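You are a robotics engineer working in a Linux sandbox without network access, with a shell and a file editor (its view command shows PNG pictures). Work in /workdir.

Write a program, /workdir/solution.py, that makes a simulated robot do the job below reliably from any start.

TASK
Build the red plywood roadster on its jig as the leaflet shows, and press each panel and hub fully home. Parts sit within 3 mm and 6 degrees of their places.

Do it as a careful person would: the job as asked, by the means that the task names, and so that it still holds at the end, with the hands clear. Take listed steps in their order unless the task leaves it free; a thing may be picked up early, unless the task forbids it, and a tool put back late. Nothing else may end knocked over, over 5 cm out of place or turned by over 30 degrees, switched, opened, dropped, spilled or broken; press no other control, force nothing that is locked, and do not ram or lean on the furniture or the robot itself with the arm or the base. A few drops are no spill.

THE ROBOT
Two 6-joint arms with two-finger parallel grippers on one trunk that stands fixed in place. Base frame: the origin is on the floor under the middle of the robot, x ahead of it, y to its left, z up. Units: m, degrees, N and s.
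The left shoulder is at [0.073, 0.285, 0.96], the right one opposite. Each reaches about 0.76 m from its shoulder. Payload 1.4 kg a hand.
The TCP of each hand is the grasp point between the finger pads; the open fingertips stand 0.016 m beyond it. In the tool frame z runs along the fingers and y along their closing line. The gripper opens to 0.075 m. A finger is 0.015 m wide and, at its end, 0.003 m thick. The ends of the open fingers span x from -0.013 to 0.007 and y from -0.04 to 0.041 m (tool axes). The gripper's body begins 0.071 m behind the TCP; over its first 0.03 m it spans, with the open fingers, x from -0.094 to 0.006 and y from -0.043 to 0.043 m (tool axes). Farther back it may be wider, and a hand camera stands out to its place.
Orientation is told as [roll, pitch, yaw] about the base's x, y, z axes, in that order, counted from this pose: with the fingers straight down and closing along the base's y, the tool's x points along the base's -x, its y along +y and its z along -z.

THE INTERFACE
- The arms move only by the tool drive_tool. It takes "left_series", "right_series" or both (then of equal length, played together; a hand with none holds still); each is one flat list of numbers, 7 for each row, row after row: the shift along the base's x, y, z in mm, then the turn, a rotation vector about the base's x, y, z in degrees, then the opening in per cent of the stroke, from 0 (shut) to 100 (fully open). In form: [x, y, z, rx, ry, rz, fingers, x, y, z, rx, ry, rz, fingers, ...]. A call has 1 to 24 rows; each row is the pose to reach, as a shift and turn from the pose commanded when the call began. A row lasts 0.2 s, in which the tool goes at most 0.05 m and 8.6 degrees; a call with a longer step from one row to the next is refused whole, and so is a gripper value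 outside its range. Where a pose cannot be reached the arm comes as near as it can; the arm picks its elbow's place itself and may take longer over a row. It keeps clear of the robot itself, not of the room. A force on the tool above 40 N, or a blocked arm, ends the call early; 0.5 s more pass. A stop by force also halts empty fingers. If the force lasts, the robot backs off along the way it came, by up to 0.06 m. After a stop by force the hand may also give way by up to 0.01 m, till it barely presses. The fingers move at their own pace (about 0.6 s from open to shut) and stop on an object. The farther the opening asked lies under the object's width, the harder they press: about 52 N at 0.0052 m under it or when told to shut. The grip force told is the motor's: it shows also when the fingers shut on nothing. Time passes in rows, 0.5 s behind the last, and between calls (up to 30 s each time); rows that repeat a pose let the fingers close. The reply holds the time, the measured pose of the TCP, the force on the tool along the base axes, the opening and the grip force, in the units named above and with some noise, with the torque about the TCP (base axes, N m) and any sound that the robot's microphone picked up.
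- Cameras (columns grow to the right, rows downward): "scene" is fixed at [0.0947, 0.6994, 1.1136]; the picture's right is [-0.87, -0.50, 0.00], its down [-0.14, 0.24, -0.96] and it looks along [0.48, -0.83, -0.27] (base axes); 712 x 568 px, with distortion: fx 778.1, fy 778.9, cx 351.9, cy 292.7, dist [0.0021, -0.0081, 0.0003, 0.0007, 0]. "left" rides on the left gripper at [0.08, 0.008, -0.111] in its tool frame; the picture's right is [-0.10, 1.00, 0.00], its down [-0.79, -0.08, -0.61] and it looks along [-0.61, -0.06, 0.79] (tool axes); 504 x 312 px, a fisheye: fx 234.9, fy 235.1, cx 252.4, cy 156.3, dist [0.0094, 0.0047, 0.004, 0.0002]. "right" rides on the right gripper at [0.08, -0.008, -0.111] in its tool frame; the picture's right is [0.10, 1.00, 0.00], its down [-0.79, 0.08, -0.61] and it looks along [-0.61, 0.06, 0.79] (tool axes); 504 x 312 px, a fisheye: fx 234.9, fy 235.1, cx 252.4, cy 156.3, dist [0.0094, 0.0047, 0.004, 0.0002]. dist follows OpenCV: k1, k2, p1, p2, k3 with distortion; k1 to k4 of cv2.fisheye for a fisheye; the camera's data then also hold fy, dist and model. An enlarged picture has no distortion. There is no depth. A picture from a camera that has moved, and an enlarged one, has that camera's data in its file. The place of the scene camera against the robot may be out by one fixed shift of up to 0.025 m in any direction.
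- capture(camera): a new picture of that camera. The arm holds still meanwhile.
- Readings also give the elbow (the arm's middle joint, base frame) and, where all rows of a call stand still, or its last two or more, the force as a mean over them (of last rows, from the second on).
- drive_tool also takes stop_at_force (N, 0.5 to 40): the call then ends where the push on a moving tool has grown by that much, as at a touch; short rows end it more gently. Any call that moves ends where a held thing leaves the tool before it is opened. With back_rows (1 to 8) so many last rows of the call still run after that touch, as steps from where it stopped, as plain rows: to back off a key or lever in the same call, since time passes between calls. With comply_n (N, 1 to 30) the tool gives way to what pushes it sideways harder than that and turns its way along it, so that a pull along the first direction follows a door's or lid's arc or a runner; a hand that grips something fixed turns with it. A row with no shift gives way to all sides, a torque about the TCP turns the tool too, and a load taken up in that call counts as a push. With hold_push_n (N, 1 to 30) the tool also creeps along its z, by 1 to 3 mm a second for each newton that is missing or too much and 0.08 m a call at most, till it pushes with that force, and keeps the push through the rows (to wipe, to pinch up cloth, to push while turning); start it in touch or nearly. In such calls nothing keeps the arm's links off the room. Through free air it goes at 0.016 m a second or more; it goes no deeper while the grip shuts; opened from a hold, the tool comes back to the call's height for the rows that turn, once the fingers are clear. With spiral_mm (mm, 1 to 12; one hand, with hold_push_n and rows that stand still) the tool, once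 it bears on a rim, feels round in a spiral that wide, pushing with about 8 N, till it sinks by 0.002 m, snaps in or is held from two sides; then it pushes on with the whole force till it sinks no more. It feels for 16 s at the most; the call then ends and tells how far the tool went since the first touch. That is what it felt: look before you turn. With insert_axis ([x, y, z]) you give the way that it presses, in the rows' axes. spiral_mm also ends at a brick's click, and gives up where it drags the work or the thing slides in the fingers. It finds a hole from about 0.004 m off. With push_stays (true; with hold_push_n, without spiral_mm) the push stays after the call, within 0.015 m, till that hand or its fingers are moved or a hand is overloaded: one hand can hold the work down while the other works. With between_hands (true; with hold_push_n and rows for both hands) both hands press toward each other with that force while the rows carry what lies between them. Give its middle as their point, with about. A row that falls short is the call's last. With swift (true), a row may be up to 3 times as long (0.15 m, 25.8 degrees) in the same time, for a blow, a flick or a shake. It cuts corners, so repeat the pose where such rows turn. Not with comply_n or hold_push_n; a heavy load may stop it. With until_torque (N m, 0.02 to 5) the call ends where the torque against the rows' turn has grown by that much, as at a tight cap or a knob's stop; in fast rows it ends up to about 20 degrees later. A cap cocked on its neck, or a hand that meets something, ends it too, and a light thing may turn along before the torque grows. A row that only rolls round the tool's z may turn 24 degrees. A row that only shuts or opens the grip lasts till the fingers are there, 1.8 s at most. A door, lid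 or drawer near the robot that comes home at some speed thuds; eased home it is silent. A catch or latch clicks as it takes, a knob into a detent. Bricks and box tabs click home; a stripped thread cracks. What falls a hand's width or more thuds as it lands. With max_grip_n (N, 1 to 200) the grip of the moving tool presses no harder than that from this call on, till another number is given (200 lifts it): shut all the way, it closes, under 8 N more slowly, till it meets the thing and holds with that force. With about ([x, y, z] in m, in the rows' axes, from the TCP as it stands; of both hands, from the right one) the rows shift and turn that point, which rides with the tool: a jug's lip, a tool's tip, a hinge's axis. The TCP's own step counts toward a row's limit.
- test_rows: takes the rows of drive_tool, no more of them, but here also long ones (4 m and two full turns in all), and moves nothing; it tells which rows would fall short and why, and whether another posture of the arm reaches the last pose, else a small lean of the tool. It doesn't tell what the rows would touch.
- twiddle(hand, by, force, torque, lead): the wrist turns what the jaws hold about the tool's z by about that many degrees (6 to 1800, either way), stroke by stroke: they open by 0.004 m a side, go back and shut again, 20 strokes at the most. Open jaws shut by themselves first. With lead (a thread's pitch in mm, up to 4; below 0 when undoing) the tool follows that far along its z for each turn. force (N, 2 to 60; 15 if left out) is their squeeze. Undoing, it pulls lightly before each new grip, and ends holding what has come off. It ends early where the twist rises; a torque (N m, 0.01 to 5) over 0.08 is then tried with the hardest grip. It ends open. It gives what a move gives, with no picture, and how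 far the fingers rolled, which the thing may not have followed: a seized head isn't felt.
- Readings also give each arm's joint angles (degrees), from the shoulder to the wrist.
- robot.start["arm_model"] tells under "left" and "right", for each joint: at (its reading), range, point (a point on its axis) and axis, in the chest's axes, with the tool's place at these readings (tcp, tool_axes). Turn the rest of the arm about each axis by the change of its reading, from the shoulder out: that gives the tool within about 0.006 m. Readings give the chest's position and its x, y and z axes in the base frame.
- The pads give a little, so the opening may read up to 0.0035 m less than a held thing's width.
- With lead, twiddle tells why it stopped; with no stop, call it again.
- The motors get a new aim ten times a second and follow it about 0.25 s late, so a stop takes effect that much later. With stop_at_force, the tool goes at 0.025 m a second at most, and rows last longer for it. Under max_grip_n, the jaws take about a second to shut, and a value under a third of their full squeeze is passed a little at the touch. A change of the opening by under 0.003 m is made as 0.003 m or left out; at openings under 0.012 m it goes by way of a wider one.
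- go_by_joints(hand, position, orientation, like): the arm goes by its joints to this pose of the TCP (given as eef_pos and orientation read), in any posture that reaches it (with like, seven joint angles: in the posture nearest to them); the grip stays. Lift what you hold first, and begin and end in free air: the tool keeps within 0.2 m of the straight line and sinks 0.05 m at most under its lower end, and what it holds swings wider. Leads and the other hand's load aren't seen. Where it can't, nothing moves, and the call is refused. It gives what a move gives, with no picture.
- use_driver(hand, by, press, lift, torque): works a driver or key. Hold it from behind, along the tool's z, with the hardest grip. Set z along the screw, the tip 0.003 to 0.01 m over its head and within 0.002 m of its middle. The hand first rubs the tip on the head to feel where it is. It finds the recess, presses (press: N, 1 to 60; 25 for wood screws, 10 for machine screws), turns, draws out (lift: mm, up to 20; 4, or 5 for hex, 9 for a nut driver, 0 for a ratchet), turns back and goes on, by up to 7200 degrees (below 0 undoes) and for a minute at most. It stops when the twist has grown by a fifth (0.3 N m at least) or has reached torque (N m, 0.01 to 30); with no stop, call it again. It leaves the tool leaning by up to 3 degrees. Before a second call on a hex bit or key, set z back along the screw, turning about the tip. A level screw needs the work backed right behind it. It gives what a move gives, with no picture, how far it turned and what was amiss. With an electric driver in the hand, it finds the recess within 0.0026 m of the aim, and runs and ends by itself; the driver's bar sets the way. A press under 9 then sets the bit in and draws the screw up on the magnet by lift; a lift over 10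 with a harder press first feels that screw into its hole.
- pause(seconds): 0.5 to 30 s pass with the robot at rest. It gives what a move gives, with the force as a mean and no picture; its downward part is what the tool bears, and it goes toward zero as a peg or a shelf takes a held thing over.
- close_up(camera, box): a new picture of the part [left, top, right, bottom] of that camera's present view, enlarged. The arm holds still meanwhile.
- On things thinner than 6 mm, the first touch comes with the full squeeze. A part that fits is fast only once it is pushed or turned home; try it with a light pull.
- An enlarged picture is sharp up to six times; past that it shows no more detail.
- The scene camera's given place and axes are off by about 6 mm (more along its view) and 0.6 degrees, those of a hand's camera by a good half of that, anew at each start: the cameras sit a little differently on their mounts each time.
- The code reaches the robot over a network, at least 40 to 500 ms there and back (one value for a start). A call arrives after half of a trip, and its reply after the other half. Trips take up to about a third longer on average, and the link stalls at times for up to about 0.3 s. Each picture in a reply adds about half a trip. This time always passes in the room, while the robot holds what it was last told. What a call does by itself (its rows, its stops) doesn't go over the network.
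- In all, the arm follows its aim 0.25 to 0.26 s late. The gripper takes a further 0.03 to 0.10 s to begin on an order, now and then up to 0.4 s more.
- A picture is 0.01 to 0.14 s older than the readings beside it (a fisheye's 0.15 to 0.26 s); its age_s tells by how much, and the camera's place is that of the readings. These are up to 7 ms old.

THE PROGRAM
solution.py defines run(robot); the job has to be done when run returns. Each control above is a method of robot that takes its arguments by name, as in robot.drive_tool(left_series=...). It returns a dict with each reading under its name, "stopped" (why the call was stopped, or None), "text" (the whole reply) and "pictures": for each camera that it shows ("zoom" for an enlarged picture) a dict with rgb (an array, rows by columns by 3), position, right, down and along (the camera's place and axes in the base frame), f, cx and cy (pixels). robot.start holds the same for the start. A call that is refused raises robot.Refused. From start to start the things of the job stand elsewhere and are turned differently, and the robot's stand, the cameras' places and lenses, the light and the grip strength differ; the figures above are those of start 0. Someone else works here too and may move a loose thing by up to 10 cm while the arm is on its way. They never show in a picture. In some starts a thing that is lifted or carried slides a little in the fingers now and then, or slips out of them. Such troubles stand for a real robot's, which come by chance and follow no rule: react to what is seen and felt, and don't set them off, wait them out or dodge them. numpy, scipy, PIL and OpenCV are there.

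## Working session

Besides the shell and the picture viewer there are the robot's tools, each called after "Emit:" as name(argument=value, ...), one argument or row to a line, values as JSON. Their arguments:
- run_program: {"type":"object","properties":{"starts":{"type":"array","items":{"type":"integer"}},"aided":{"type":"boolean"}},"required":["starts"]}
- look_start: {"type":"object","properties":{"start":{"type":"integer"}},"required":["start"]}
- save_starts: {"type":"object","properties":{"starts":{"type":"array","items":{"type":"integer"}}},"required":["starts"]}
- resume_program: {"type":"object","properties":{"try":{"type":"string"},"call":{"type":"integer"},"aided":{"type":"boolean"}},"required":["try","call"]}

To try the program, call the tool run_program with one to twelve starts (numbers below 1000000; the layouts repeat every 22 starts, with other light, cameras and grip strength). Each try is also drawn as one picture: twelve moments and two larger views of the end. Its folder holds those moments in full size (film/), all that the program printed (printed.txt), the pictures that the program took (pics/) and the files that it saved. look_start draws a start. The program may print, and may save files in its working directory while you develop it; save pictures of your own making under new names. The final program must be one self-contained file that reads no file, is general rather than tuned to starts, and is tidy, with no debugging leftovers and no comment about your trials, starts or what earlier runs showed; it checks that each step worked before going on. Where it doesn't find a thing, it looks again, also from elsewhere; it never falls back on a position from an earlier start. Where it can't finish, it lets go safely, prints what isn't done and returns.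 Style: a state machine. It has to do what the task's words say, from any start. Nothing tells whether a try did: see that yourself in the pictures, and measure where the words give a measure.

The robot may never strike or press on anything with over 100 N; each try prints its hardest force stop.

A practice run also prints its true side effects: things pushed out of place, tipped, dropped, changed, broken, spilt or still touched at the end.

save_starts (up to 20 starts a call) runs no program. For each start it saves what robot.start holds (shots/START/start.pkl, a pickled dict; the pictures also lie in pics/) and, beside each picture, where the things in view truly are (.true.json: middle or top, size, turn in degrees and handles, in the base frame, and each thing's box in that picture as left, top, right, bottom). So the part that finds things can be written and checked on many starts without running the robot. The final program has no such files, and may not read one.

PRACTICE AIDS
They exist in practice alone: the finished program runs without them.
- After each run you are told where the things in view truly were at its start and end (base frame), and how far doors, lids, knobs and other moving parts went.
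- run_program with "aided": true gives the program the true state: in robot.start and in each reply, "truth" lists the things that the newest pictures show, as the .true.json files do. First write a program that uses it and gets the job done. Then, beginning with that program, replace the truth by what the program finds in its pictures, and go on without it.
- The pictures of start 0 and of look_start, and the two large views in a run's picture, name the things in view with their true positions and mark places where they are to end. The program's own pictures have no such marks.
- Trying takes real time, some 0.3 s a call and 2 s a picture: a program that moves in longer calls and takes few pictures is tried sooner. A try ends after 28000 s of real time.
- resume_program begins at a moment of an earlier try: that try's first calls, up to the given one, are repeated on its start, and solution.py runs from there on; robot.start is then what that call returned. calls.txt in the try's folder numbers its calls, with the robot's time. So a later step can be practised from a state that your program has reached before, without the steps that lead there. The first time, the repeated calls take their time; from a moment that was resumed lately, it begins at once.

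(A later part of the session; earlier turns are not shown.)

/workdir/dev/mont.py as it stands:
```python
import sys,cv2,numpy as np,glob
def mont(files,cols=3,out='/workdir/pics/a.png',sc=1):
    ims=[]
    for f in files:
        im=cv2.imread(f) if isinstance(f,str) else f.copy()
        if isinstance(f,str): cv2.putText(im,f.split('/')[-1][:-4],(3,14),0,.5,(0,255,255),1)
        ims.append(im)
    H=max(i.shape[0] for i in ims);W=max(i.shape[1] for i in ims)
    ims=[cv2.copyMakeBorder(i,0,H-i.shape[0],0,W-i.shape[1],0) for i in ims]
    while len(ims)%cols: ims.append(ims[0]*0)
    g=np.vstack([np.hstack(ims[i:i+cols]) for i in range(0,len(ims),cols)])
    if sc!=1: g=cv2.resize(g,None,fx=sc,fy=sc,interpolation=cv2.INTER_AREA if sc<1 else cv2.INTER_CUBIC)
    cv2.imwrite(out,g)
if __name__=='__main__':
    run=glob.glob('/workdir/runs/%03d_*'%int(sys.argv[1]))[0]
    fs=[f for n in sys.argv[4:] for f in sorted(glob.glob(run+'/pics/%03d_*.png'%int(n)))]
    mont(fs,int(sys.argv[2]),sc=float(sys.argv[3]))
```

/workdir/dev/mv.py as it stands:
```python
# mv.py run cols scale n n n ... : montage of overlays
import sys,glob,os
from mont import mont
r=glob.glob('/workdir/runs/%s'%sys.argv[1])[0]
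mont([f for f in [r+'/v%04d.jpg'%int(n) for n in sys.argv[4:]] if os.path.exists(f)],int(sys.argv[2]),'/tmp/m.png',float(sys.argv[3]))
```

Emit:
run_program(
  starts=[66,68,78,67,75,85,80,84],
)

```text
start 66: the program ran to its end; ended at 1570 s after 1237 calls; force stops 0; side effects: none; picture: runs/041_start66/film.png
truly, at the start (base frame, m): black road wheel middle [0.416, -0.23, 0.775], turned -89.0 degrees; black road wheel middle [0.417, -0.32, 0.775], turned -89.0 degrees; black road wheel middle [0.458, -0.229, 0.775], turned -89.0 degrees; black road wheel middle [0.459, -0.319, 0.775], turned -89.0 degrees; red body side middle [0.579, 0.184, 0.767], turned -164.0 degrees; red body side middle [0.619, 0.196, 0.767], turned -164.0 degrees; black radiator middle [0.416, 0.25, 0.775], turned -98.0 degrees; red tailboard middle [0.403, 0.151, 0.775], turned -98.0 degrees; pale cross wall middle [0.454, 0.244, 0.775], turned -98.0 degrees; pale cross wall middle [0.44, 0.145, 0.775], turned -98.0 degrees; big windscreen middle [0.491, 0.189, 0.791], turned -98.0 degrees; striped engine cover middle [0.678, -0.229, 0.757], turned -111.0 degrees; red rear deck middle [0.543, -0.265, 0.757], turned -67.0 degrees; pale hub middle [0.374, -0.186, 0.76], turned 91.0 degrees; pale hub middle [0.374, -0.246, 0.76], turned 91.0 degrees; pale hub middle [0.375, -0.306, 0.76], turned 91.0 degrees
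truly, at the end (base frame, m): black road wheel middle [0.578, -0.004, 0.773], turned 180.0 degrees; black road wheel middle [0.578, -0.098, 0.773], turned 180.0 degrees; black road wheel middle [0.437, -0.097, 0.773], turned 180.0 degrees; black road wheel middle [0.438, -0.003, 0.773], turned 180.0 degrees; red body side middle [0.515, -0.018, 0.786], turned -90.0 degrees; red body side middle [0.514, -0.084, 0.786], turned -90.0 degrees; black radiator middle [0.405, -0.05, 0.789], turned -90.0 degrees; red tailboard middle [0.611, -0.051, 0.789], turned -90.0 degrees; pale cross wall middle [0.472, -0.051, 0.789], turned -90.0 degrees; pale cross wall middle [0.554, -0.051, 0.789], turned -90.0 degrees; big windscreen middle [0.499, -0.051, 0.805], turned -90.0 degrees; striped engine cover middle [0.438, -0.05, 0.813], turned -90.0 degrees; red rear deck middle [0.584, -0.051, 0.813], turned -90.0 degrees; pale hub middle [0.578, 0.003, 0.774], turned 179.0 degrees; pale hub middle [0.577, -0.105, 0.774], turned 180.0 degrees; pale hub middle [0.437, -0.104, 0.774], turned 0.0 degrees
The roadster is built.
calls 1237 real 2176 sim 1569.6

start 68: the program ran to its end; ended at 2393 s after 1522 calls; force stops 0; side effects: none; picture: runs/041_start68/film.png
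truly, at the start (base frame, m): black road wheel middle [0.484, -0.094, 0.775], turned -96.0 degrees; black road wheel middle [0.474, -0.184, 0.775], turned -96.0 degrees; black road wheel middle [0.525, -0.099, 0.775], turned -96.0 degrees; black road wheel middle [0.516, -0.188, 0.775], turned -96.0 degrees; red body side middle [0.649, 0.36, 0.767], turned -174.0 degrees; red body side middle [0.691, 0.364, 0.767], turned -174.0 degrees; black radiator middle [0.44, 0.462, 0.775], turned -89.0 degrees; red tailboard middle [0.442, 0.362, 0.775], turned -89.0 degrees; pale cross wall middle [0.478, 0.462, 0.775], turned -89.0 degrees; pale cross wall middle [0.48, 0.362, 0.775], turned -89.0 degrees; big windscreen middle [0.524, 0.414, 0.791], turned -89.0 degrees; striped engine cover middle [0.671, -0.082, 0.757], turned -127.0 degrees; red rear deck middle [0.74, -0.217, 0.757], turned -113.0 degrees; pale hub middle [0.447, -0.045, 0.76], turned 84.0 degrees; pale hub middle [0.44, -0.105, 0.76], turned 84.0 degrees; pale hub middle [0.434, -0.165, 0.76], turned 84.0 degrees
truly, at the end (base frame, m): black road wheel middle [0.628, 0.146, 0.773], turned -1.0 degrees; black road wheel middle [0.628, 0.052, 0.773], turned -1.0 degrees; black road wheel middle [0.488, 0.053, 0.773], turned -180.0 degrees; black road wheel middle [0.489, 0.147, 0.773], turned 179.0 degrees; red body side middle [0.565, 0.132, 0.786], turned -91.0 degrees; red body side middle [0.565, 0.066, 0.786], turned -91.0 degrees; black radiator middle [0.455, 0.1, 0.789], turned -90.0 degrees; red tailboard middle [0.661, 0.098, 0.789], turned -91.0 degrees; pale cross wall middle [0.604, 0.099, 0.789], turned -90.0 degrees; pale cross wall middle [0.522, 0.1, 0.789], turned -91.0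 degrees; big windscreen middle [0.55, 0.1, 0.805], turned -91.0 degrees; striped engine cover middle [0.489, 0.1, 0.813], turned -91.0 degrees; red rear deck middle [0.634, 0.099, 0.813], turned -90.0 degrees; pale hub middle [0.489, 0.154, 0.774], turned 180.0 degrees; pale hub middle [0.488, 0.046, 0.774], turned 179.0 degrees; pale hub middle [0.628, 0.045, 0.774], turned 180.0 degrees
Setback in let_go: the rear right hub is not in its place
The roadster is built.
calls 1522 real 3084 sim 2392.5

start 78: the program ran to its end; ended at 2248 s after 1467 calls; force stops 0; side effects: none; picture: runs/041_start78/film.png
truly, at the start (base frame, m): black road wheel middle [0.437, -0.156, 0.775], turned -88.0 degrees; black road wheel middle [0.44, -0.246, 0.775], turned -88.0 degrees; black road wheel middle [0.479, -0.155, 0.775], turned -88.0 degrees; black road wheel middle [0.482, -0.245, 0.775], turned -88.0 degrees; red body side middle [0.554, 0.191, 0.767], turned 179.0 degrees; red body side middle [0.596, 0.19, 0.767], turned 179.0 degrees; black radiator middle [0.365, 0.356, 0.775], turned -87.0 degrees; red tailboard middle [0.37, 0.256, 0.775], turned -87.0 degrees; pale cross wall middle [0.403, 0.358, 0.775], turned -87.0 degrees; pale cross wall middle [0.408, 0.258, 0.775], turned -87.0 degrees; big windscreen middle [0.45, 0.31, 0.791], turned -87.0 degrees; striped engine cover middle [0.604, -0.158, 0.757], turned -98.0 degrees; red rear deck middle [0.604, -0.327, 0.757], turned -87.0 degrees; pale hub middle [0.393, -0.113, 0.76], turned 92.0 degrees; pale hub middle [0.395, -0.173, 0.76], turned 92.0 degrees; pale hub middle [0.397, -0.233, 0.76], turned 92.0 degrees
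truly, at the end (base frame, m): black road wheel middle [0.581, 0.062, 0.753], turned -15.0 degrees; black road wheel middle [0.574, -0.053, 0.779], turned 0.0 degrees; black road wheel middle [0.434, -0.043, 0.778], turned 177.0 degrees; black road wheel middle [0.441, 0.051, 0.772], turned 178.0 degrees; red body side middle [0.517, 0.032, 0.786], turned -94.0 degrees; red body side middle [0.512, -0.034, 0.79], turned -94.0 degrees; black radiator middle [0.405, 0.007, 0.791], turned -94.0 degrees; red tailboard middle [0.61, -0.007, 0.792], turned -94.0 degrees; pale cross wall middle [0.472, 0.002, 0.792], turned -94.0 degrees; pale cross wall middle [0.553, -0.003, 0.792], turned -94.0 degrees; big windscreen middle [0.499, 0.002, 0.808], turned -94.0 degrees; striped engine cover middle [0.438, 0.006, 0.815], turned -94.0 degrees; red rear deck middle [0.583, -0.004, 0.815], turned -94.0 degrees; pale hub middle [0.393, -0.113, 0.76], turned 92.0 degrees; pale hub middle [0.396, -0.173, 0.76], turned 92.0 degrees; pale hub middle [0.393, 0.48, 0.743], turned 65.0 degrees
Setback in let_go: the rear right wheel is not in its place
Setback in insert: the rear left hub is out of sight
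Setback in insert: the rear left hub is out of sight
Setback in insert: the rear left hub is out of sight
Setback in insert: the rear left hub is out of sight
Setback in insert: the rear left hub is out of sight
Setback in insert: the rear left hub is out of sight
Setback in insert: the rear left hub is out of sight
Setback in insert: the rear left hub is out of sight
Not done: rear left hub, rear right hub, front left hub, front right hub
calls 1467 real 2768 sim 2248.1

start 67: the program ran to its end; ended at 2294 s after 1803 calls; force stops 0; side effects: none; picture: runs/041_start67/film.png
truly, at the start (base frame, m): black road wheel middle [0.427, -0.11, 0.775], turned -83.0 degrees; black road wheel middle [0.438, -0.199, 0.775], turned -83.0 degrees; black road wheel middle [0.469, -0.105, 0.775], turned -83.0 degrees; black road wheel middle [0.48, -0.194, 0.775], turned -83.0 degrees; red body side middle [0.618, 0.289, 0.767], turned -168.0 degrees; red body side middle [0.659, 0.298, 0.767], turned -168.0 degrees; black radiator middle [0.394, 0.355, 0.775], turned -83.0 degrees; red tailboard middle [0.405, 0.256, 0.775], turned -83.0 degrees; pale cross wall middle [0.432, 0.359, 0.775], turned -83.0 degrees; pale cross wall middle [0.443, 0.26, 0.775], turned -83.0 degrees; big windscreen middle [0.482, 0.315, 0.791], turned -83.0 degrees; striped engine cover middle [0.667, -0.096, 0.757], turned -106.0 degrees; red rear deck middle [0.704, -0.195, 0.757], turned -108.0 degrees; pale hub middle [0.38, -0.071, 0.76], turned 97.0 degrees; pale hub middle [0.387, -0.13, 0.76], turned 97.0 degrees; pale hub middle [0.395, -0.19, 0.76], turned 97.0 degrees
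truly, at the end (base frame, m): black road wheel middle [0.579, 0.146, 0.773], turned -1.0 degrees; black road wheel middle [0.439, 0.147, 0.773], turned -1.0 degrees; black road wheel middle [0.578, 0.052, 0.773], turned -1.0 degrees; black road wheel middle [0.438, 0.053, 0.773], turned -1.0 degrees; red body side middle [0.516, 0.132, 0.786], turned -91.0 degrees; red body side middle [0.515, 0.066, 0.786], turned -91.0 degrees; black radiator middle [0.406, 0.101, 0.789], turned -91.0 degrees; red tailboard middle [0.612, 0.098, 0.789], turned -91.0 degrees; pale cross wall middle [0.473, 0.1, 0.789], turned -91.0 degrees; pale cross wall middle [0.555, 0.099, 0.789], turned -91.0 degrees; big windscreen middle [0.5, 0.1, 0.805], turned -91.0 degrees; striped engine cover middle [0.439, 0.1, 0.813], turned -91.0 degrees; red rear deck middle [0.585, 0.099, 0.813], turned -91.0 degrees; pale hub middle [0.439, 0.154, 0.774], turned 0.0 degrees; pale hub middle [0.579, 0.153, 0.774], turned 179.0 degrees; pale hub middle [0.578, 0.045, 0.774], turned -180.0 degrees
Setback in insert: the front left hub is out of sight
Setback in insert: the front left hub is out of sight
Setback in insert: the front left hub is out of sight
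Setback in insert: the front right hub does not go in
Setback in insert: the front right hub does not go in
Setback in insert: the front right hub does not go in
The roadster is built.
calls 1803 real 3107 sim 2294.4

start 75: the program ran to its end; ended at 1866 s after 1435 calls; force stops 0; side effects: none; picture: runs/041_start75/film.png
truly, at the start (base frame, m): black road wheel middle [0.422, -0.095, 0.775], turned -81.0 degrees; black road wheel middle [0.437, -0.183, 0.775], turned -81.0 degrees; black road wheel middle [0.464, -0.088, 0.775], turned -81.0 degrees; black road wheel middle [0.478, -0.177, 0.775], turned -81.0 degrees; red body side middle [0.633, 0.382, 0.767], turned -176.0 degrees; red body side middle [0.675, 0.385, 0.767], turned -176.0 degrees; black radiator middle [0.399, 0.344, 0.775], turned -80.0 degrees; red tailboard middle [0.416, 0.245, 0.775], turned -80.0 degrees; pale cross wall middle [0.436, 0.35, 0.775], turned -80.0 degrees; pale cross wall middle [0.453, 0.252, 0.775], turned -80.0 degrees; big windscreen middle [0.489, 0.309, 0.791], turned -80.0 degrees; striped engine cover middle [0.618, -0.005, 0.757], turned -115.0 degrees; red rear deck middle [0.588, -0.256, 0.757], turned -101.0 degrees; pale hub middle [0.374, -0.057, 0.76], turned 99.0 degrees; pale hub middle [0.383, -0.116, 0.76], turned 99.0 degrees; pale hub middle [0.393, -0.176, 0.76], turned 99.0 degrees
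truly, at the end (base frame, m): black road wheel middle [0.578, 0.147, 0.773], turned 0.0 degrees; black road wheel middle [0.579, 0.053, 0.773], turned -180.0 degrees; black road wheel middle [0.438, 0.147, 0.773], turned 1.0 degrees; black road wheel middle [0.438, 0.051, 0.773], turned -180.0 degrees; red body side middle [0.515, 0.132, 0.786], turned -90.0 degrees; red body side middle [0.515, 0.066, 0.786], turned -90.0 degrees; black radiator middle [0.405, 0.099, 0.789], turned -90.0 degrees; red tailboard middle [0.611, 0.1, 0.789], turned -90.0 degrees; pale cross wall middle [0.472, 0.099, 0.789], turned -90.0 degrees; pale cross wall middle [0.554, 0.099, 0.789], turned -90.0 degrees; big windscreen middle [0.5, 0.099, 0.805], turned -90.0 degrees; striped engine cover middle [0.439, 0.099, 0.813], turned -90.0 degrees; red rear deck middle [0.584, 0.1, 0.813], turned -90.0 degrees; pale hub middle [0.578, 0.046, 0.774], turned 0.0 degrees; pale hub middle [0.438, 0.045, 0.774], turned -180.0 degrees
The roadster is built.
calls 1435 real 2570 sim 1866.3

start 85: the program ran to its end; ended at 1761 s after 1388 calls; force stops 0; side effects: none; picture: runs/041_start85/film.png
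truly, at the start (base frame, m): black road wheel middle [0.496, -0.281, 0.775], turned -88.0 degrees; black road wheel middle [0.499, -0.371, 0.775], turned -88.0 degrees; black road wheel middle [0.538, -0.279, 0.775], turned -88.0 degrees; black road wheel middle [0.541, -0.369, 0.775], turned -88.0 degrees; red body side middle [0.677, 0.13, 0.767], turned 175.0 degrees; red body side middle [0.718, 0.126, 0.767], turned 175.0 degrees; black radiator middle [0.458, 0.169, 0.775], turned -98.0 degrees; red tailboard middle [0.443, 0.07, 0.775], turned -98.0 degrees; pale cross wall middle [0.496, 0.163, 0.775], turned -98.0 degrees; pale cross wall middle [0.481, 0.064, 0.775], turned -98.0 degrees; big windscreen middle [0.532, 0.107, 0.791], turned -98.0 degrees; striped engine cover middle [0.688, -0.217, 0.757], turned -65.0 degrees; red rear deck middle [0.714, -0.33, 0.757], turned -97.0 degrees; pale hub middle [0.452, -0.238, 0.76], turned 92.0 degrees; pale hub middle [0.454, -0.298, 0.76], turned 92.0 degrees; pale hub middle [0.457, -0.358, 0.76], turned 92.0 degrees
truly, at the end (base frame, m): black road wheel middle [0.628, -0.148, 0.773], turned 180.0 degrees; black road wheel middle [0.628, -0.054, 0.773], turned 0.0 degrees; black road wheel middle [0.487, -0.053, 0.773], turned 180.0 degrees; black road wheel middle [0.487, -0.148, 0.773], turned 180.0 degrees; red body side middle [0.564, -0.134, 0.786], turned -90.0 degrees; red body side middle [0.564, -0.068, 0.786], turned -90.0 degrees; black radiator middle [0.454, -0.1, 0.789], turned -90.0 degrees; red tailboard middle [0.66, -0.101, 0.789], turned -90.0 degrees; pale cross wall middle [0.521, -0.101, 0.789], turned -90.0 degrees; pale cross wall middle [0.603, -0.101, 0.789], turned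 -90.0 degrees; big windscreen middle [0.549, -0.101, 0.805], turned -90.0 degrees; striped engine cover middle [0.488, -0.101, 0.813], turned -90.0 degrees; red rear deck middle [0.633, -0.101, 0.813], turned -90.0 degrees; pale hub middle [0.627, -0.155, 0.774], turned -180.0 degrees; pale hub middle [0.628, -0.047, 0.774], turned 0.0 degrees; pale hub middle [0.487, -0.155, 0.774], turned 0.0 degrees
The roadster is built.
calls 1388 real 2338 sim 1761.1

start 80: the program ran to its end; ended at 2150 s after 1453 calls; force stops 0; side effects: none; picture: runs/041_start80/film.png
truly, at the start (base frame, m): black road wheel middle [0.42, -0.099, 0.775], turned -77.0 degrees; black road wheel middle [0.44, -0.186, 0.775], turned -77.0 degrees; black road wheel middle [0.461, -0.089, 0.775], turned -77.0 degrees; black road wheel middle [0.481, -0.177, 0.775], turned -77.0 degrees; red body side middle [0.586, 0.274, 0.767], turned -164.0 degrees; red body side middle [0.627, 0.285, 0.767], turned -164.0 degrees; black radiator middle [0.415, 0.322, 0.775], turned -98.0 degrees; red tailboard middle [0.401, 0.223, 0.775], turned -98.0 degrees; pale cross wall middle [0.452, 0.316, 0.775], turned -98.0 degrees; pale cross wall middle [0.439, 0.217, 0.775], turned -98.0 degrees; big windscreen middle [0.49, 0.261, 0.791], turned -98.0 degrees; striped engine cover middle [0.638, -0.073, 0.757], turned -97.0 degrees; red rear deck middle [0.629, -0.167, 0.757], turned -116.0 degrees; pale hub middle [0.37, -0.064, 0.76], turned 103.0 degrees; pale hub middle [0.383, -0.123, 0.76], turned 103.0 degrees; pale hub middle [0.396, -0.181, 0.76], turned 103.0 degrees
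truly, at the end (base frame, m): black road wheel middle [0.576, 0.099, 0.773], turned 2.0 degrees; black road wheel middle [0.58, 0.005, 0.773], turned -178.0 degrees; black road wheel middle [0.437, 0.095, 0.773], turned 2.0 degrees; black road wheel middle [0.44, 0.0, 0.773], turned -178.0 degrees; red body side middle [0.514, 0.083, 0.786], turned -88.0 degrees; red body side middle [0.516, 0.017, 0.786], turned -88.0 degrees; black radiator middle [0.405, 0.046, 0.789], turned -88.0 degrees; red tailboard middle [0.611, 0.054, 0.789], turned -88.0 degrees; pale cross wall middle [0.554, 0.052, 0.789], turned -88.0 degrees; pale cross wall middle [0.472, 0.049, 0.789], turned -88.0 degrees; big windscreen middle [0.5, 0.05, 0.805], turned -88.0 degrees; striped engine cover middle [0.439, 0.047, 0.813], turned -88.0 degrees; red rear deck middle [0.584, 0.053, 0.813], turned -88.0 degrees; pale hub middle [0.387, 0.483, 0.743], turned -162.0 degrees; pale hub middle [0.576, 0.106, 0.774], turned -178.0 degrees; pale hub middle [0.4, -0.194, 0.76], turned -77.0 degrees
Setback in insert: the front left hub is out of sight
Setback in insert: the front left hub is out of sight
Setback in insert: the front left hub is out of sight
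Setback in choose: the front left hub is out of reach
Setback in choose: the front left hub is out of reach
Setback in search: the hub is nowhere to be seen
Not done: front left hub, front right hub
calls 1453 real 2844 sim 2150.2

start 84: the program ran to its end; ended at 1831 s after 1236 calls; force stops 0; side effects: big wheel on the floor; picture: runs/041_start84/film.png
truly, at the start (base frame, m): black road wheel middle [0.485, -0.211, 0.775], turned -82.0 degrees; black road wheel middle [0.497, -0.3, 0.775], turned -82.0 degrees; black road wheel middle [0.526, -0.205, 0.775], turned -82.0 degrees; black road wheel middle [0.539, -0.294, 0.775], turned -82.0 degrees; red body side middle [0.621, 0.192, 0.767], turned 178.0 degrees; red body side middle [0.663, 0.19, 0.767], turned 178.0 degrees; black radiator middle [0.469, 0.359, 0.775], turned -92.0 degrees; red tailboard middle [0.466, 0.259, 0.775], turned -92.0 degrees; pale cross wall middle [0.507, 0.358, 0.775], turned -92.0 degrees; pale cross wall middle [0.504, 0.258, 0.775], turned -92.0 degrees; big windscreen middle [0.55, 0.306, 0.791], turned -92.0 degrees; striped engine cover middle [0.636, -0.135, 0.757], turned -68.0 degrees; red rear deck middle [0.757, -0.286, 0.757], turned -98.0 degrees; pale hub middle [0.437, -0.172, 0.76], turned 98.0 degrees; pale hub middle [0.445, -0.231, 0.76], turned 98.0 degrees; pale hub middle [0.453, -0.291, 0.76], turned 98.0 degrees
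truly, at the end (base frame, m): black road wheel middle [0.497, -0.3, 0.775], turned -82.0 degrees; black road wheel middle [0.526, -0.205, 0.775], turned -82.0 degrees; black road wheel middle [0.539, -0.294, 0.775], turned -82.0 degrees; red body side middle [0.563, -0.033, 0.786], turned -92.0 degrees; red body side middle [0.565, 0.033, 0.786], turned -92.0 degrees; black radiator middle [0.454, 0.003, 0.789], turned -92.0 degrees; red tailboard middle [0.66, -0.004, 0.789], turned -92.0 degrees; pale cross wall middle [0.603, -0.002, 0.789], turned -92.0 degrees; pale cross wall middle [0.521, 0.001, 0.789], turned -92.0 degrees; big windscreen middle [0.549, 0.0, 0.805], turned -92.0 degrees; striped engine cover middle [0.488, 0.002, 0.813], turned -92.0 degrees; red rear deck middle [0.633, -0.003, 0.813], turned -92.0 degrees; pale hub middle [0.437, -0.172, 0.76], turned 98.0 degrees; pale hub middle [0.445, -0.231, 0.76], turned 98.0 degrees; pale hub middle [0.453, -0.291, 0.76], turned 98.0 degrees; pale hub middle [0.462, -0.35, 0.76], turned 98.0 degrees
Setback in carry: the side is out of sight
Setback in carry: the side is out of sight
Setback in carry: the side is out of sight
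Setback in pick: the fingers missed the windscreen
Setback in let_go: the rear left wheel is not in its place
Setback in let_go: the rear left wheel is not in its place
Setback in hand_over: not enough values to unpack (expected 2, got 1)
Setback in search: the wheel is nowhere to be seen
Setback in search: the wheel is nowhere to be seen
Not done: rear left wheel, rear right wheel, front left wheel, front right wheel, rear left hub, rear right hu
calls 1236 real 2454 sim 1831.0
```

```bash
cd /workdir && dev/sum.sh runs/041_start78 runs/041_start84 | cut -c1-230
```

```text
## runs/041_start78
   35 left side 3.70 ll 14* =>[-0. 0. 0. 0.1 0. -0. ]
   93 right side 21.40 rr =>[-0.2 0.1 1.4 0. 0.6 0. ] [again r]. 20* =>[-0. -0.1 -0. -0.1 0. -0. ]
  182 rear wall 5.10 ll 14* =>[ 0. -0. -0. -0. 0. -0.]
  259 front wall 3.30 ll~ 14* =>[ 0. 0. -0. -0. 0. 0.]
  320 tailboard 31.70 lrll~ 14* =>[-0. -0. -0. -0. 0. -0.]
  428 radiator 3.10 ll 14* =>[ 0. 0. 0. -0. -0. -0.]
  495 rear deck 4.70 rr 14* =>[-0. 0. 0.1 0. 0. -0.1]
  545 engine cover 4.80 rr.. 26* =>[ 0. 0. 0.1 -0. -0. 0.1]
  601 windscreen 3.60 ll~~~ 14* =>[-0. 0. -0. 0.1 0. -0. ]
  705 rear left wheel 5.20 ll^ =>[ 0.4 1.2 -0.9 0.9 -2.7 1.1]
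  770 rear right wheel 4.00 rr
      !! 818 TROUBLE Setback in let_go: the rear right wheel is not in its place
 =>[-0. -0. -0.6 0.2 0.7 0.6]
  855 front left wheel 4.30 rr =>[ 0.3 0.5 -0.9 -1.1 -0.9 -1.4]
  905 front right wheel 3.40 rr =>[-0.1 0.2 -0.8 0.3 -2.5 -0.1]
  960 rear left hub 25.10 rll
      !! 1040 TROUBLE Setback in insert: the rear left hub is out of sight

      !! 1074 TROUBLE Setback in insert: the rear left hub is out of sight

      !! 1108 TROUBLE Setback in insert: the rear left hub is out of sight

 1130 rear left hub 53.70 lrll
      !! 1241 TROUBLE Setback in insert: the rear left hub is out of sight

      !! 1275 TROUBLE Setback in insert: the rear left hub is out of sight

      !! 1309 TROUBLE Setback in insert: the rear left hub is out of sight

 1331 rear left hub 65.40 lrll
      !! 1430 TROUBLE Setback in insert: the rear left hub is out of sight

      !! 1455 TROUBLE Setback in insert: the rear left hub is out of sight
## runs/041_start84
   38 left side 18.20 lrr =>[ 0. 0. 1.3 -0. 0.7 0. ] [again l] 14* =>[0. 0. 0. 0.1 0. 0. ]
  164 right side 22.60 lrr
      !! 212 TROUBLE Setback in carry: the side is out of sight

      !! 214 TROUBLE Setback in carry: the side is out of sight

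      !! 216 TROUBLE Setback in carry: the side is out of sight

  247 right side 23.00 rll =>[-0. 0. 1.3 0. 0.6 -0.2] [again l] 14* =>[ 0. 0. 0.1 0. 0. -0. ]
  371 rear wall 5.20 ll. 20* =>[-0. -0. 0. 0. 0. 0.]
  438 front wall 3.50 ll 14* =>[ 0. 0. -0. 0. 0. -0.]
  503 tailboard 14.60 ll 14* =>[ 0. -0. -0. 0. 0. 0.]
  579 radiator 2.90 ll 14* =>[ 0. 0. 0. 0. -0. 0.]
  641 rear deck 9.20 rr~ 14* =>[-0.1 0.1 0.1 0.1 0. -0.2]
  714 engine cover 5.20 rr... 32* =>[ 0. -0. 0.1 -0. -0. -0. ]
  784 windscreen 4.00 ll
      !! 800 TROUBLE Setback in pick: the fingers missed the windscreen

  816 windscreen 7.90 ll~. 20* =>[-0. 0. -0. -0. 0.1 -0.1]
  936 rear left wheel 10.60 ll
      !! 987 TROUBLE Setback in let_go: the rear left wheel is not in its place
 =>[ 0.5 6.6 -1. 0.1 -2.6 -0.1] [again l]
      !! 1051 TROUBLE Setback in let_go: the rear left wheel is not in its place

      !! 1055 TROUBLE Setback in hand_over: not enough values to unpack (expected 2, got 1)

      !! alueError: ValueError: not enough values to unpack (expected 2, got 1)
 THUD@1061
      !! 1145 TROUBLE Setback in search: the wheel is nowhere to be seen

      !! 1232 TROUBLE Setback in search: the wheel is nowhere to be seen
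```

```bash
cd /workdir && cat dev/lg.sh; W=150 dev/lg.sh 041_start78 660 860 "servo" | head -120
```

```text
#!/bin/bash
# lg.sh run from to [extra grep -v pattern]
awk -F'[][ ]' -v a=$2 -v b=$3 '$2>=a && $2<=b' /workdir/runs/$1/log.txt | grep -v "s0 m0\|test_rows\|travel [a-z]* 0.00${4:+\|$4}" | sed 's/^\[\([0-9]*\) [0-9]*s\] */\1 /; s/  */ /g; s/\[ /[/g' | cut -c1-${W:-130}
660 !! drive_tool None ['heard: snap']
660 == push 14 True [-0. 0.8 -2.1 0.2 0.1 -0. ] 65.80
660 STATE let_go windscreen t=956
664 see chassis S q0.87 s1944 m0 [-0.1 0.1 0. -0.1 -0. 0. ]
664 see chassis Z q0.85 s834 m1 [0.2 0.8 -0.1 0.1 -0.1 -0.1]
664 see windscreen S q0.77 s333 m0 [-0. 0.1 0. -0. 0.1 -0. ]
664 see windscreen Z q0.70 s343 m0 [0. -0. -0.1 0. 0. 0. ]
666 STATE check windscreen t=965
669 see chassis F q0.77 s478 m0 [0.4 -0.1 -0.1 0.1 0. -0. ]
669 see chassis S q0.85 s2395 m0 [-0.1 0.1 0. 0. -0. 0. ]
669 see chassis Z q0.84 s1321 m1 [-0.1 0.1 0.1 -0. -0.1 0. ]
669 see windscreen F q0.76 s103 m0 [0. -0.1 0. 0. 0. -0. ]
669 see windscreen S q0.76 s400 m1 [-0.1 0.1 -0. 0. 0. -0. ]
669 see windscreen Z q0.71 s336 m1 [-0.1 0. -0. 0. 0. -0. ]
669 == final windscreen True True [-0. 0. -0. 0.1 0. -0. ]
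669 STATE choose windscreen t=965
669 STATE make_room rear left wheel t=965
669 == shove side rack left 8.61
680 see chassis F q0.79 s774 m1 [-0.1 -0.6 0.4 -0.1 -0.1 -0.2]
680 see chassis S q0.87 s840 m1 [0.1 -0. 0. -0. 0. -0. ]
680 see chassis Z q0.83 s737 m2 [-0.2 0.2 0.1 -0.1 -0.1 -0. ]
680 see side rack F q0.98 s151 m1 [-0.1 -0.3 -0.3 -0. -0. -0. ]
680 see side rack S q0.00 s0 m2 BAD [0. 0. 0. 0. 0. 0.]
680 see side rack Z q0.00 s0 m4 BAD [0. 0. 0. 0. 0. 0.]
690 see chassis F q0.78 s733 m1 [0.3 -0.3 0.2 -0. -0.1 -0.1]
690 see chassis S q0.90 s102 m0 [-0. -0. -0. -0. 0. -0.]
690 see chassis Z q0.80 s600 m1 [-0.1 0.1 0. -0. -0. 0. ]
690 see side rack F q0.98 s147 m2 [1.5 -6.7 -0.2 -0.1 -0. -0.5]
690 see side rack S q0.00 s0 m1 BAD [0. 0. 0. 0. 0. 0.]
690 see side rack Z q0.00 s0 m1 BAD [0. 0. 0. 0. 0. 0.]
690 == shoved [1.55 11.35 -0.06 -0. -0.01 -0.54]
690 STATE choose rear left wheel t=1000
690 STATE make_room rear left wheel t=1000
690 == shove side rack left 4.78
697 see chassis F q0.81 s798 m0 [0.4 0.2 0.1 -0. 0. -0. ]
697 see chassis S q0.87 s845 m0 [0. -0. 0. -0. 0. -0.]
697 see chassis Z q0.84 s653 m1 [-0.2 0.1 0.1 -0. -0. 0. ]
697 see side rack F q0.98 s156 m0 [-0.1 0. -0.1 -0. -0. -0. ]
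697 see side rack S q0.00 s0 m3 BAD [0. 0. 0. 0. 0. 0.]
697 see side rack Z q0.00 s0 m4 BAD [0. 0. 0. 0. 0. 0.]
705 see chassis F q0.80 s855 m1 [0.3 -0.4 0.1 -0. -0. -0.1]
705 see chassis S q0.85 s66 m0 [-0. 0. -0. -0. 0. -0.]
705 see chassis Z q0.81 s508 m0 [0. 0. 0.1 -0. -0. 0. ]
705 see side rack F q0.98 s160 m1 [1.6 -5.5 0. 0. -0. -0.5]
705 see side rack S q0.00 s0 m2 BAD [0. 0. 0. 0. 0. 0.]
705 see side rack Z q0.00 s0 m1 BAD [0. 0. 0. 0. 0. 0.]
705 == shoved [1.73 12.54 -0.05 0. -0.01 -0.52]
705 STATE choose rear left wheel t=1028
705 == rear left wheel 5.20 ['left', 'left']
705 STATE pick rear left wheel t=1028
716 see wheel rack F q0.79 s270 m2 [1.6 0.3 0.1 -0.1 -0. 0.1]
716 see wheel rack S q0.82 s1013 m0 [0. 0. 0. 0. -0. 0.]
716 see wheel rack Z q0.70 s264 m1 [-0. 0.3 0.1 -0.1 -0. 0. ]
716 see wheel F q0.80 s29 m1 [0.3 -0. 0.1 0. -0.4 0.4]
716 see wheel S q0.93 s233 m1 [-0.2 -0.1 -0.1 -0.1 0.3 -0.4]
716 see wheel Z q0.70 s107 m1 [-0.1 0.2 0.1 0. 0.1 0. ]
720 see wheel rack S q0.76 s792 m0 [0. 0. 0. 0. 0. 0.]
720 see wheel rack Z q0.79 s465 m1 [-0.3 -0.4 -0.4 -0.1 0. -0.1]
720 see wheel S q0.90 s171 m0 [-0. 0. -0. -0.1 -0. -0. ]
720 see wheel Z q0.74 s98 m1 [0. 0.1 -0. -0.1 0. 0. ]
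724 == width 4.90 6 [0.03 0.1 -0.14 0.09 0.28 -0.16]
726 STATE carry rear left wheel t=1072
728 see wheel S q0.94 s222 m0 [0.1 -0.1 0.2 -0.3 -0.3 0.3]
728 see wheel Z q0.80 s72 m2 [0.1 0.1 0.7 -0.1 0. 0.2]
728 held off plan by [-0.13 -0.04 -0.87 0.25 -0.54 -0.54]
728 ['left', 'left'] 3.17
728 STATE offer rear left wheel t=1072
734 see chassis F q0.79 s667 m1 [0.5 -1.1 0.2 0.1 -0.1 -0.1]
734 see chassis S q0.87 s1078 m1 [-0.1 0. -0. -0. -0. 0.1]
734 see chassis Z q0.85 s785 m2 [-0.2 0.1 0.3 -0.1 -0. -0. ]
734 see wheel F q0.84 s25 m1 [0.7 -0.2 0.6 -0.6 -1. -0.2]
734 see wheel S q0.90 s378 m5 [-0.3 0.1 -1. 0.5 0.7 0. ]
734 see wheel Z q0.92 s76 m1 [0.1 -0.1 0. 0.1 0.1 -0.1]
737 see chassis S q0.87 s790 m0 [0. 0. 0. -0. 0. -0.1]
737 see chassis Z q0.79 s478 m0 [-0.1 -0. -0.4 0. -0.1 0.1]
737 see wheel S q0.91 s370 m1 [-0.3 0. 0. 0. 0.2 0.1]
737 see wheel Z q0.72 s91 m1 [-0.1 0. 0.1 -0. -0.1 -0.1]
742 see chassis S q0.87 s772 m0 [0. 0. 0. 0. -0. -0.]
742 see chassis Z q0.76 s465 m3 [0.8 1.3 0.4 0. -0. 0.2]
742 see wheel S q0.90 s363 m0 [-0.1 0. 0. -0. -0. 0. ]
742 see wheel Z q0.64 s92 m1 [0.1 -0. 0. -0. -0.2 -0. ]
749 see chassis S q0.87 s777 m0 [0. 0. 0. -0. -0. -0.]
749 see chassis Z q0.75 s475 m0 [0.3 0.1 -0.5 0.1 0. 0.1]
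749 see wheel S q0.90 s364 m0 [-0. 0.1 -0.2 0. 0. 0. ]
749 see wheel Z q0.67 s85 m2 [0.1 -0.1 0. -0.1 -0.2 -0.1]
750 STATE insert rear left wheel t=1104
753 see chassis S q0.87 s827 m0 [0.1 -0. 0. 0. 0. -0.1]
753 see chassis Z q0.73 s422 m10 [-1.5 -2.6 0.1 -0.2 0. -0.2]
753 see wheel S q0.89 s360 m0 [-0. 0. -0. 0. 0. 0.1]
753 see wheel Z q0.66 s85 m1 [0. -0. 0. -0. -0.1 -0.1]
753 gate 15.30 [2.3 13.9 0.2 -1.3 -0.9 0.1] [-0.65 1.06 -0.42]
756 chamfer -1.00 [1. 1.7 0.5 -2.6 -1.1 -0.7] [-3.2 1.8 -1.1]
758 see chassis S q0.61 s847 m43 [-0.6 -0.7 0.1 0.1 -0.1 -0.5]
758 see chassis Z q0.70 s406 m6 [1.3 1.9 0.1 0. 0.1 0.2]
758 see wheel S q0.89 s342 m1 [-0.5 0. 0.1 0. 0.3 0.1]
758 see wheel Z q0.50 s77 m2 [0.1 0.1 0.1 0. -0.2 -0. ]
758 gate 15.30 [-0.8 0.2 0.3 -2.6 -1. -0.4] [-3.2 1.8 -1.1]
761 see chassis S q0.60 s923 m56 [0.7 0.3 0.3 0.2 0. -1.4]
761 see chassis Z q0.72 s408 m5 [-0.4 -2.1 0.5 -0.1 -0. -0.1]
761 see wheel S q0.88 s334 m1 [0.1 0.1 0.1 0.1 -0.1 0.1]
761 see wheel Z q0.49 s76 m1 [0. -0. 0. -0.1 -0.1 0. ]
761 gate end [-0.2 0.6 0.4 -4.7 -1.1 1.1] [1.55 -0.24 -0.32]
761 STATE let_go rear left wheel t=1116
765 see chassis S q0.86 s854 m1 [0.1 0.1 -0. -0. -0. 0. ]
765 see chassis Z q0.69 s422 m4 [0.4 1.6 -0.3 0.3 -0. 0.1]
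765 see wheel S q0.87 s330 m0 [-0.1 0. -0. 0. 0.1 -0. ]
765 see wheel Z q0.49 s78 m1 [0.1 -0. 0. -0.1 -0.2 -0. ]
767 STATE check rear left wheel t=1126
770 see chassis F q0.76 s623 m1 [0.2 -0.6 -0.4 -0.1 -0. -0.3]
770 see chassis S q0.87 s1160 m3 [-0.1 0.3 -0.1 -0.2 -0. 0. ]
770 see chassis Z q0.69 s493 m1 [-0.2 0.1 0.2 0. -0. 0. ]
770 see wheel F q0.65 s52 m1 [0.6 -0.2 -0.6 0.9 0.1 0.8]
770 see wheel S q0.91 s418 m2 [0.1 0.1 -0.5 -0.1 -2.6 0.3]
770 see wheel Z q0.64 s143 m8 [-0.4 0.4 0.3 -0.1 -0.2 -0. ]
770 == final rear left wheel True False [0.4 1.2 -0.9 0.9 -2.7 1.1]
770 STATE choose rear left wheel t=1126
770 == rear right wheel 4.00 ['right', 'right']
770 STATE pick rear right wheel t=1126
780 see wheel rack F q0.77 s225 m1 [-0.6 -0.8 -0.2 -0.1 0.2 0. ]
780 see wheel rack S q0.97 s787 m0 [-0.2 0.7 0. -0. 0. 0.1]
```

View /workdir/runs/041_start78/film.png

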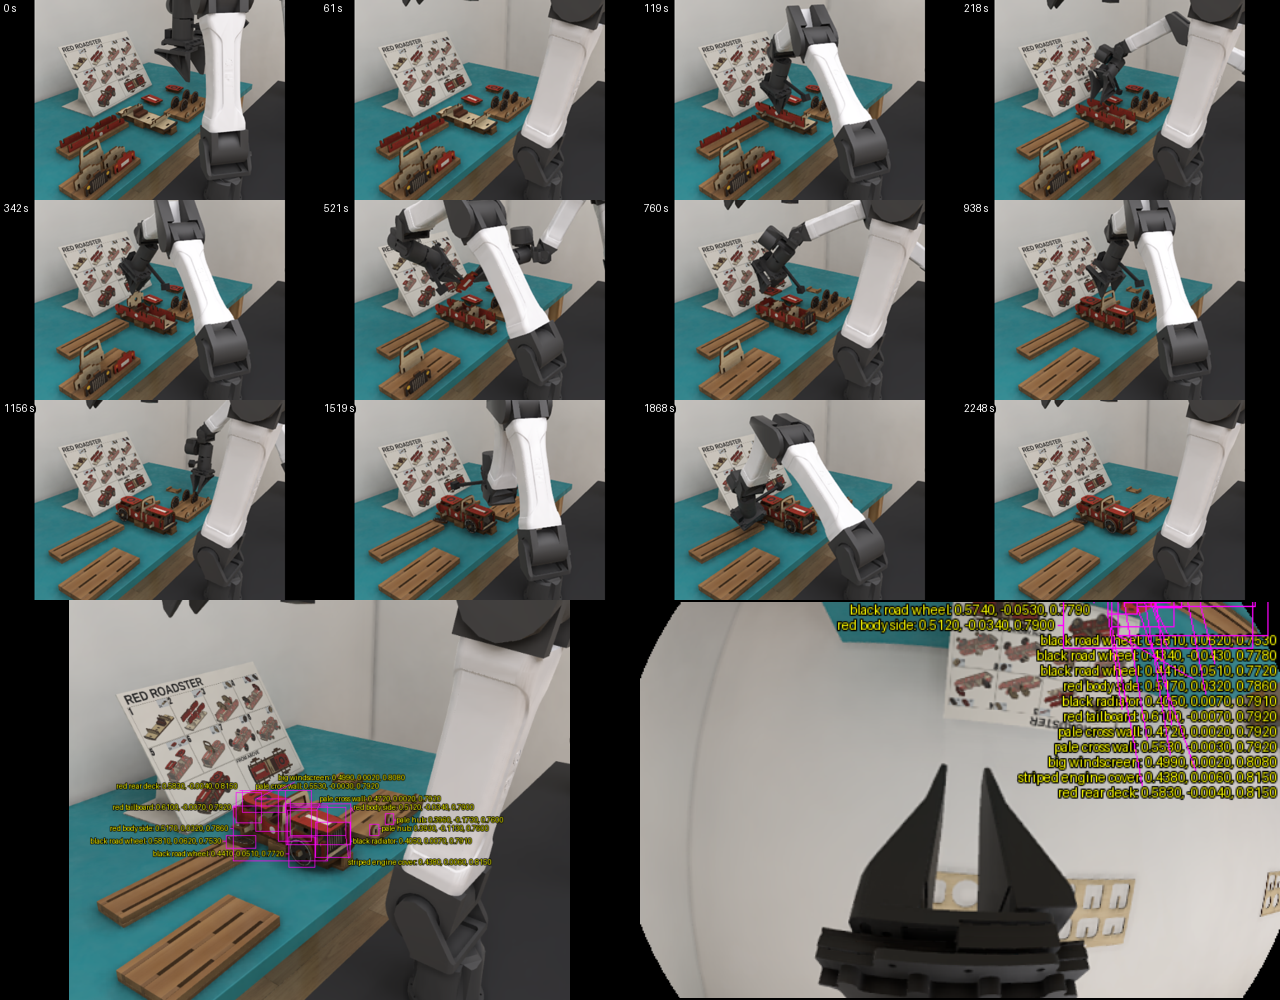

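```bash
cd /workdir && W=140 dev/lg.sh 041_start78 800 1112 "servo\|rack\|see wheel" | awk '/see/{ if ($0 ~ /BAD/ || $0 ~ /m[1-9][0-9]/) print; next} {print}' | head -150
```

```text
807 STATE insert rear right wheel t=1188
810 gate 15.30 [-1.4 -12.8 -0. 1.2 0.2 0.1] [-0.68 0.41 -0.38]
814 see chassis Z q0.67 s371 m11 [-1.7 2.5 0.1 0.2 0. 0.6]
814 gate end [-0.9 0. 0.2 1.2 0.2 -0.3] [-1.11 -1.61 -0.64]
814 STATE let_go rear right wheel t=1198
818 TROUBLE Setback in let_go: the rear right wheel is not in its place
818 STATE recover rear right wheel t=1202
820 STATE carry rear right wheel t=1210
822 held off plan by [0.37 -0.08 -0.85 -0.31 -0.53 0.26]
822 ['right', 'right'] 2.41
822 STATE offer rear right wheel t=1210
827 see chassis F q0.43 s625 m32 BAD [1.1 -2.9 1.4 -1.5 0.2 -2. ]
827 see chassis S q0.12 s1636 m10 BAD [-0. -0.2 0.1 0.2 -0.1 -1.5]
827 see chassis Z q0.58 s906 m102 [0.5 -2.5 2. -3.1 0.5 -2.9]
839 STATE insert rear right wheel t=1232
842 gate 15.30 [-0.9 -11.7 0.1 2.1 0.1 0.5] [0.52 0.47 -0.13]
846 gate end [-0.9 -0.1 0.4 1.9 0.8 -0.3] [-0.09 -0.99 -0.33]
846 STATE let_go rear right wheel t=1242
852 STATE check rear right wheel t=1253
855 see chassis S q0.82 s2085 m10 [-0.1 -0.1 0.1 -0.4 -0.2 -0. ]
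855 == final rear right wheel True False [-0. -0. -0.6 0.2 0.7 0.6]
855 STATE choose rear right wheel t=1253
855 == front left wheel 4.30 ['right', 'right']
855 STATE pick front left wheel t=1253
871 == width 5.30 6 [-0.29 -0.44 0.16 -0.37 0.17 0.01]
873 STATE carry front left wheel t=1289
875 held off plan by [-0.26 -0.04 0.29 0.18 0.01 0.02]
875 ['right', 'right'] 2.81
875 STATE offer front left wheel t=1289
889 STATE insert front left wheel t=1312
892 gate 15.30 [-0.3 10.7 0. -2. 0.3 -0.8] [0.46 -0.83 -0.82]
896 gate end [-0.6 0.1 -0.1 -1.4 -0.3 -1.1] [-0.42 0.96 -0.4 ]
896 STATE let_go front left wheel t=1322
902 STATE check front left wheel t=1333
905 == final front left wheel True False [0.3 0.5 -0.9 -1.1 -0.9 -1.4]
905 STATE choose front left wheel t=1333
905 == front right wheel 3.40 ['right', 'right']
905 STATE pick front right wheel t=1333
920 == width 5.30 6 [-0.5 -0.21 -0.07 0.01 0.26 -0.02]
922 STATE carry front right wheel t=1366
924 held off plan by [-0.07 -0.07 -0.84 0.51 -0.65 0.12]
924 ['right', 'right'] 1.98
924 STATE offer front right wheel t=1366
944 STATE insert front right wheel t=1398
947 gate 15.30 [-0.2 -12.9 0. 1.1 0.3 -0.1] [0.12 -1.02 -0.18]
951 see chassis S q0.59 s1770 m42 [0.4 0.6 -0.2 -0.2 -0. -1.9]
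951 gate end [0.2 -0.2 0.7 1.7 0.6 1.3] [-1.12 -1.09 -0.57]
951 STATE let_go front right wheel t=1406
957 STATE check front right wheel t=1418
960 == final front right wheel True False [-0.1 0.2 -0.8 0.3 -2.5 -0.1]
960 STATE choose front right wheel t=1418
960 == rear left hub 25.10 ['right', 'left', 'left']
960 STATE pick rear left hub t=1418
975 == width 4.90 6 [0.14 0.39 0.32 -0.39 0.34 -0.08]
977 STATE carry rear left hub t=1467
979 held off plan by [-0.9 0.03 0.06 0.15 -0.72 0.3 ]
979 ['right', 'left', 'left'] 24.00
979 STATE hand_over rear left hub t=1467
1001 == width 24.10 26 [0.06 0.48 1.05 -0.09 -0.18 -0.12]
1006 STATE carry rear left hub t=1521
1008 held off plan by [-0.27 -1.41 -0.35 0.23 0.05 -0.01]
1008 ['left', 'left'] 4.32
1008 STATE offer rear left hub t=1521
1015 see hub S q0.98 s6 m0 BAD [0.1 0. -0.1 0. -0. -0. ]
1037 STATE insert rear left hub t=1567
1040 see hub Z q0.40 s76 m0 BAD [-0.1 -0. 0.1 -0. 0.1 0. ]
1040 see hub Z q0.41 s74 m0 BAD [-0.4 -0.1 0.5 0.1 0.3 0.1]
1040 TROUBLE Setback in insert: the rear left hub is out of sight
1040 STATE recover rear left hub t=1569
1042 STATE carry rear left hub t=1576
1044 held off plan by [0.37 -0.12 0.66 -0.12 0.43 -0.01]
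1044 ['left', 'left'] 4.32
1044 STATE offer rear left hub t=1576
1071 STATE insert rear left hub t=1612
1074 see hub Z q0.38 s76 m1 BAD [-0.2 0. 0.2 -0.2 0. -0. ]
1074 see hub Z q0.38 s76 m0 BAD [-0.3 0. 0.4 -0.2 0.2 0. ]
1074 TROUBLE Setback in insert: the rear left hub is out of sight
1074 STATE recover rear left hub t=1614
1076 STATE carry rear left hub t=1621
1078 held off plan by [0.3 -0.08 0.62 0.03 0.62 -0.11]
1078 ['left', 'left'] 4.32
1078 STATE offer rear left hub t=1621
1105 STATE insert rear left hub t=1657
1108 see hub Z q0.41 s78 m0 BAD [-0.1 -0. 0.2 -0.1 0. -0. ]
1108 see hub Z q0.41 s79 m0 BAD [-0.2 -0. 0.3 -0.1 0. 0. ]
1108 TROUBLE Setback in insert: the rear left hub is out of sight
1108 STATE recover rear left hub t=1659
```

```bash
cd /workdir && W=150 dev/lg.sh 041_start78 795 855 "rack\|see wheel" | head -90; cd dev; python3 mv.py 041_start78 4 0.62 809 810 813 814 817 818 826 827 1039 1040 958 959
```

```text
800 see chassis F q0.75 s619 m1 [1. -1.2 -0.4 -0.2 -0. 0.1]
800 see chassis S q0.83 s1617 m1 [0.1 0. -0. -0. -0. -0.1]
800 see chassis Z q0.79 s846 m2 [-0.2 -0. 0.1 0.1 -0. 0.1]
803 see chassis S q0.83 s1989 m0 [-0. -0. 0. -0. -0. 0.1]
803 see chassis Z q0.77 s445 m0 [-0.3 0.3 -0.4 0.1 0. -0. ]
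805 servo r [-1.8 4.1 -2.3 0.1 0.2 0.4] -> [0.1 0.5 -0.2 0. 0.1 -0.1] n 2
807 see chassis S q0.83 s2027 m1 [0.1 -0. 0. -0. -0. 0. ]
807 see chassis Z q0.76 s462 m2 [0.7 -1.1 0.1 0.1 -0. -0.1]
807 servo r [0.3 -1.1 0. 0.1 0. -0.1] -> [0.3 -1.1 0. 0.1 0. -0.1] n 0
807 STATE insert rear right wheel t=1188
810 see chassis S q0.83 s2031 m0 [-0. 0. -0. -0. -0. 0.]
810 see chassis Z q0.72 s447 m1 [0.5 -0.3 0.3 0.2 0.1 -0.1]
810 gate 15.30 [-1.4 -12.8 -0. 1.2 0.2 0.1] [-0.68 0.41 -0.38]
814 see chassis S q0.83 s2067 m2 [0.1 0.1 -0. -0.1 0. 0.5]
814 see chassis Z q0.67 s371 m11 [-1.7 2.5 0.1 0.2 0. 0.6]
814 gate end [-0.9 0. 0.2 1.2 0.2 -0.3] [-1.11 -1.61 -0.64]
814 STATE let_go rear right wheel t=1198
818 see chassis S q0.83 s2059 m1 [0.1 0. 0. -0. 0. 0.1]
818 see chassis Z q0.66 s393 m7 [0.8 -1.8 -0.1 -0.2 -0.1 -0.3]
818 TROUBLE Setback in let_go: the rear right wheel is not in its place
818 STATE recover rear right wheel t=1202
820 STATE carry rear right wheel t=1210
822 held off plan by [0.37 -0.08 -0.85 -0.31 -0.53 0.26]
822 ['right', 'right'] 2.41
822 STATE offer rear right wheel t=1210
827 see chassis F q0.43 s625 m32 BAD [1.1 -2.9 1.4 -1.5 0.2 -2. ]
827 see chassis S q0.12 s1636 m10 BAD [-0. -0.2 0.1 0.2 -0.1 -1.5]
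827 see chassis Z q0.58 s906 m102 [0.5 -2.5 2. -3.1 0.5 -2.9]
827 see chassis S q0.84 s1670 m7 [-0.6 -1.5 2.6 -3.4 0.5 -3. ]
827 see chassis Z q0.83 s921 m1 [1.1 -0.9 -0.6 0. -0. 0. ]
827 see chassis F q0.78 s624 m1 [0.2 0. -0.2 -0. -0. -0. ]
830 see chassis S q0.84 s1983 m0 [-0.1 0.1 0.1 -0. -0. 0.1]
830 see chassis Z q0.77 s453 m1 [-0.7 1. -0.3 0. 0. 0.1]
833 servo r [-0.6 4.8 -0.5 -0. -0.1 0.5] -> [-0.4 -0.1 -0. -0.3 0.3 -0.4] n 3
835 see chassis S q0.84 s2000 m0 [-0. 0.1 0. -0. -0. 0. ]
835 see chassis Z q0.76 s459 m3 [0.9 -1.4 -0.1 0.1 -0. -0.2]
837 servo r [0. -1.7 0. -0.4 0.2 -0.5] -> [0.4 -0.4 -0.1 -0.3 0.1 -0.2] n 2
839 see chassis S q0.84 s1996 m0 [-0. 0. 0. -0. -0. 0.]
839 see chassis Z q0.76 s462 m0 [0.4 -0.3 -0.2 0. 0.1 -0. ]
839 servo r [0.2 -0.6 -0. -0.3 0.3 -0.2] -> [0.2 -0.6 -0. -0.3 0.3 -0.2] n 0
839 STATE insert rear right wheel t=1232
842 see chassis S q0.84 s2021 m1 [0. 0.1 0. -0.1 -0. 0.1]
842 see chassis Z q0.73 s434 m1 [0.3 -0.1 0.2 0.3 0. -0. ]
842 gate 15.30 [-0.9 -11.7 0.1 2.1 0.1 0.5] [0.52 0.47 -0.13]
846 see chassis S q0.84 s2040 m3 [-0.1 0.2 -0.1 -0.1 -0.1 0.3]
846 see chassis Z q0.69 s396 m1 [-0.3 0.8 -0.1 0.3 0. 0.1]
846 gate end [-0.9 -0.1 0.4 1.9 0.8 -0.3] [-0.09 -0.99 -0.33]
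846 STATE let_go rear right wheel t=1242
850 see chassis S q0.84 s2027 m2 [-0. 0.1 -0.1 -0.1 -0.1 0.1]
850 see chassis Z q0.71 s404 m1 [-0.5 -0.5 -0.2 -0.3 -0.1 0.1]
852 STATE check rear right wheel t=1253
855 see chassis F q0.75 s556 m3 [0.2 -0.3 -0.5 -0.6 -0.1 -0.6]
855 see chassis S q0.82 s2085 m10 [-0.1 -0.1 0.1 -0.4 -0.2 -0. ]
855 see chassis Z q0.71 s486 m3 [-0.1 0.1 0.1 -0.1 0. 0.1]
855 == final rear right wheel True False [-0. -0. -0.6 0.2 0.7 0.6]
855 STATE choose rear right wheel t=1253
855 == front left wheel 4.30 ['right', 'right']
855 STATE pick front left wheel t=1253
```

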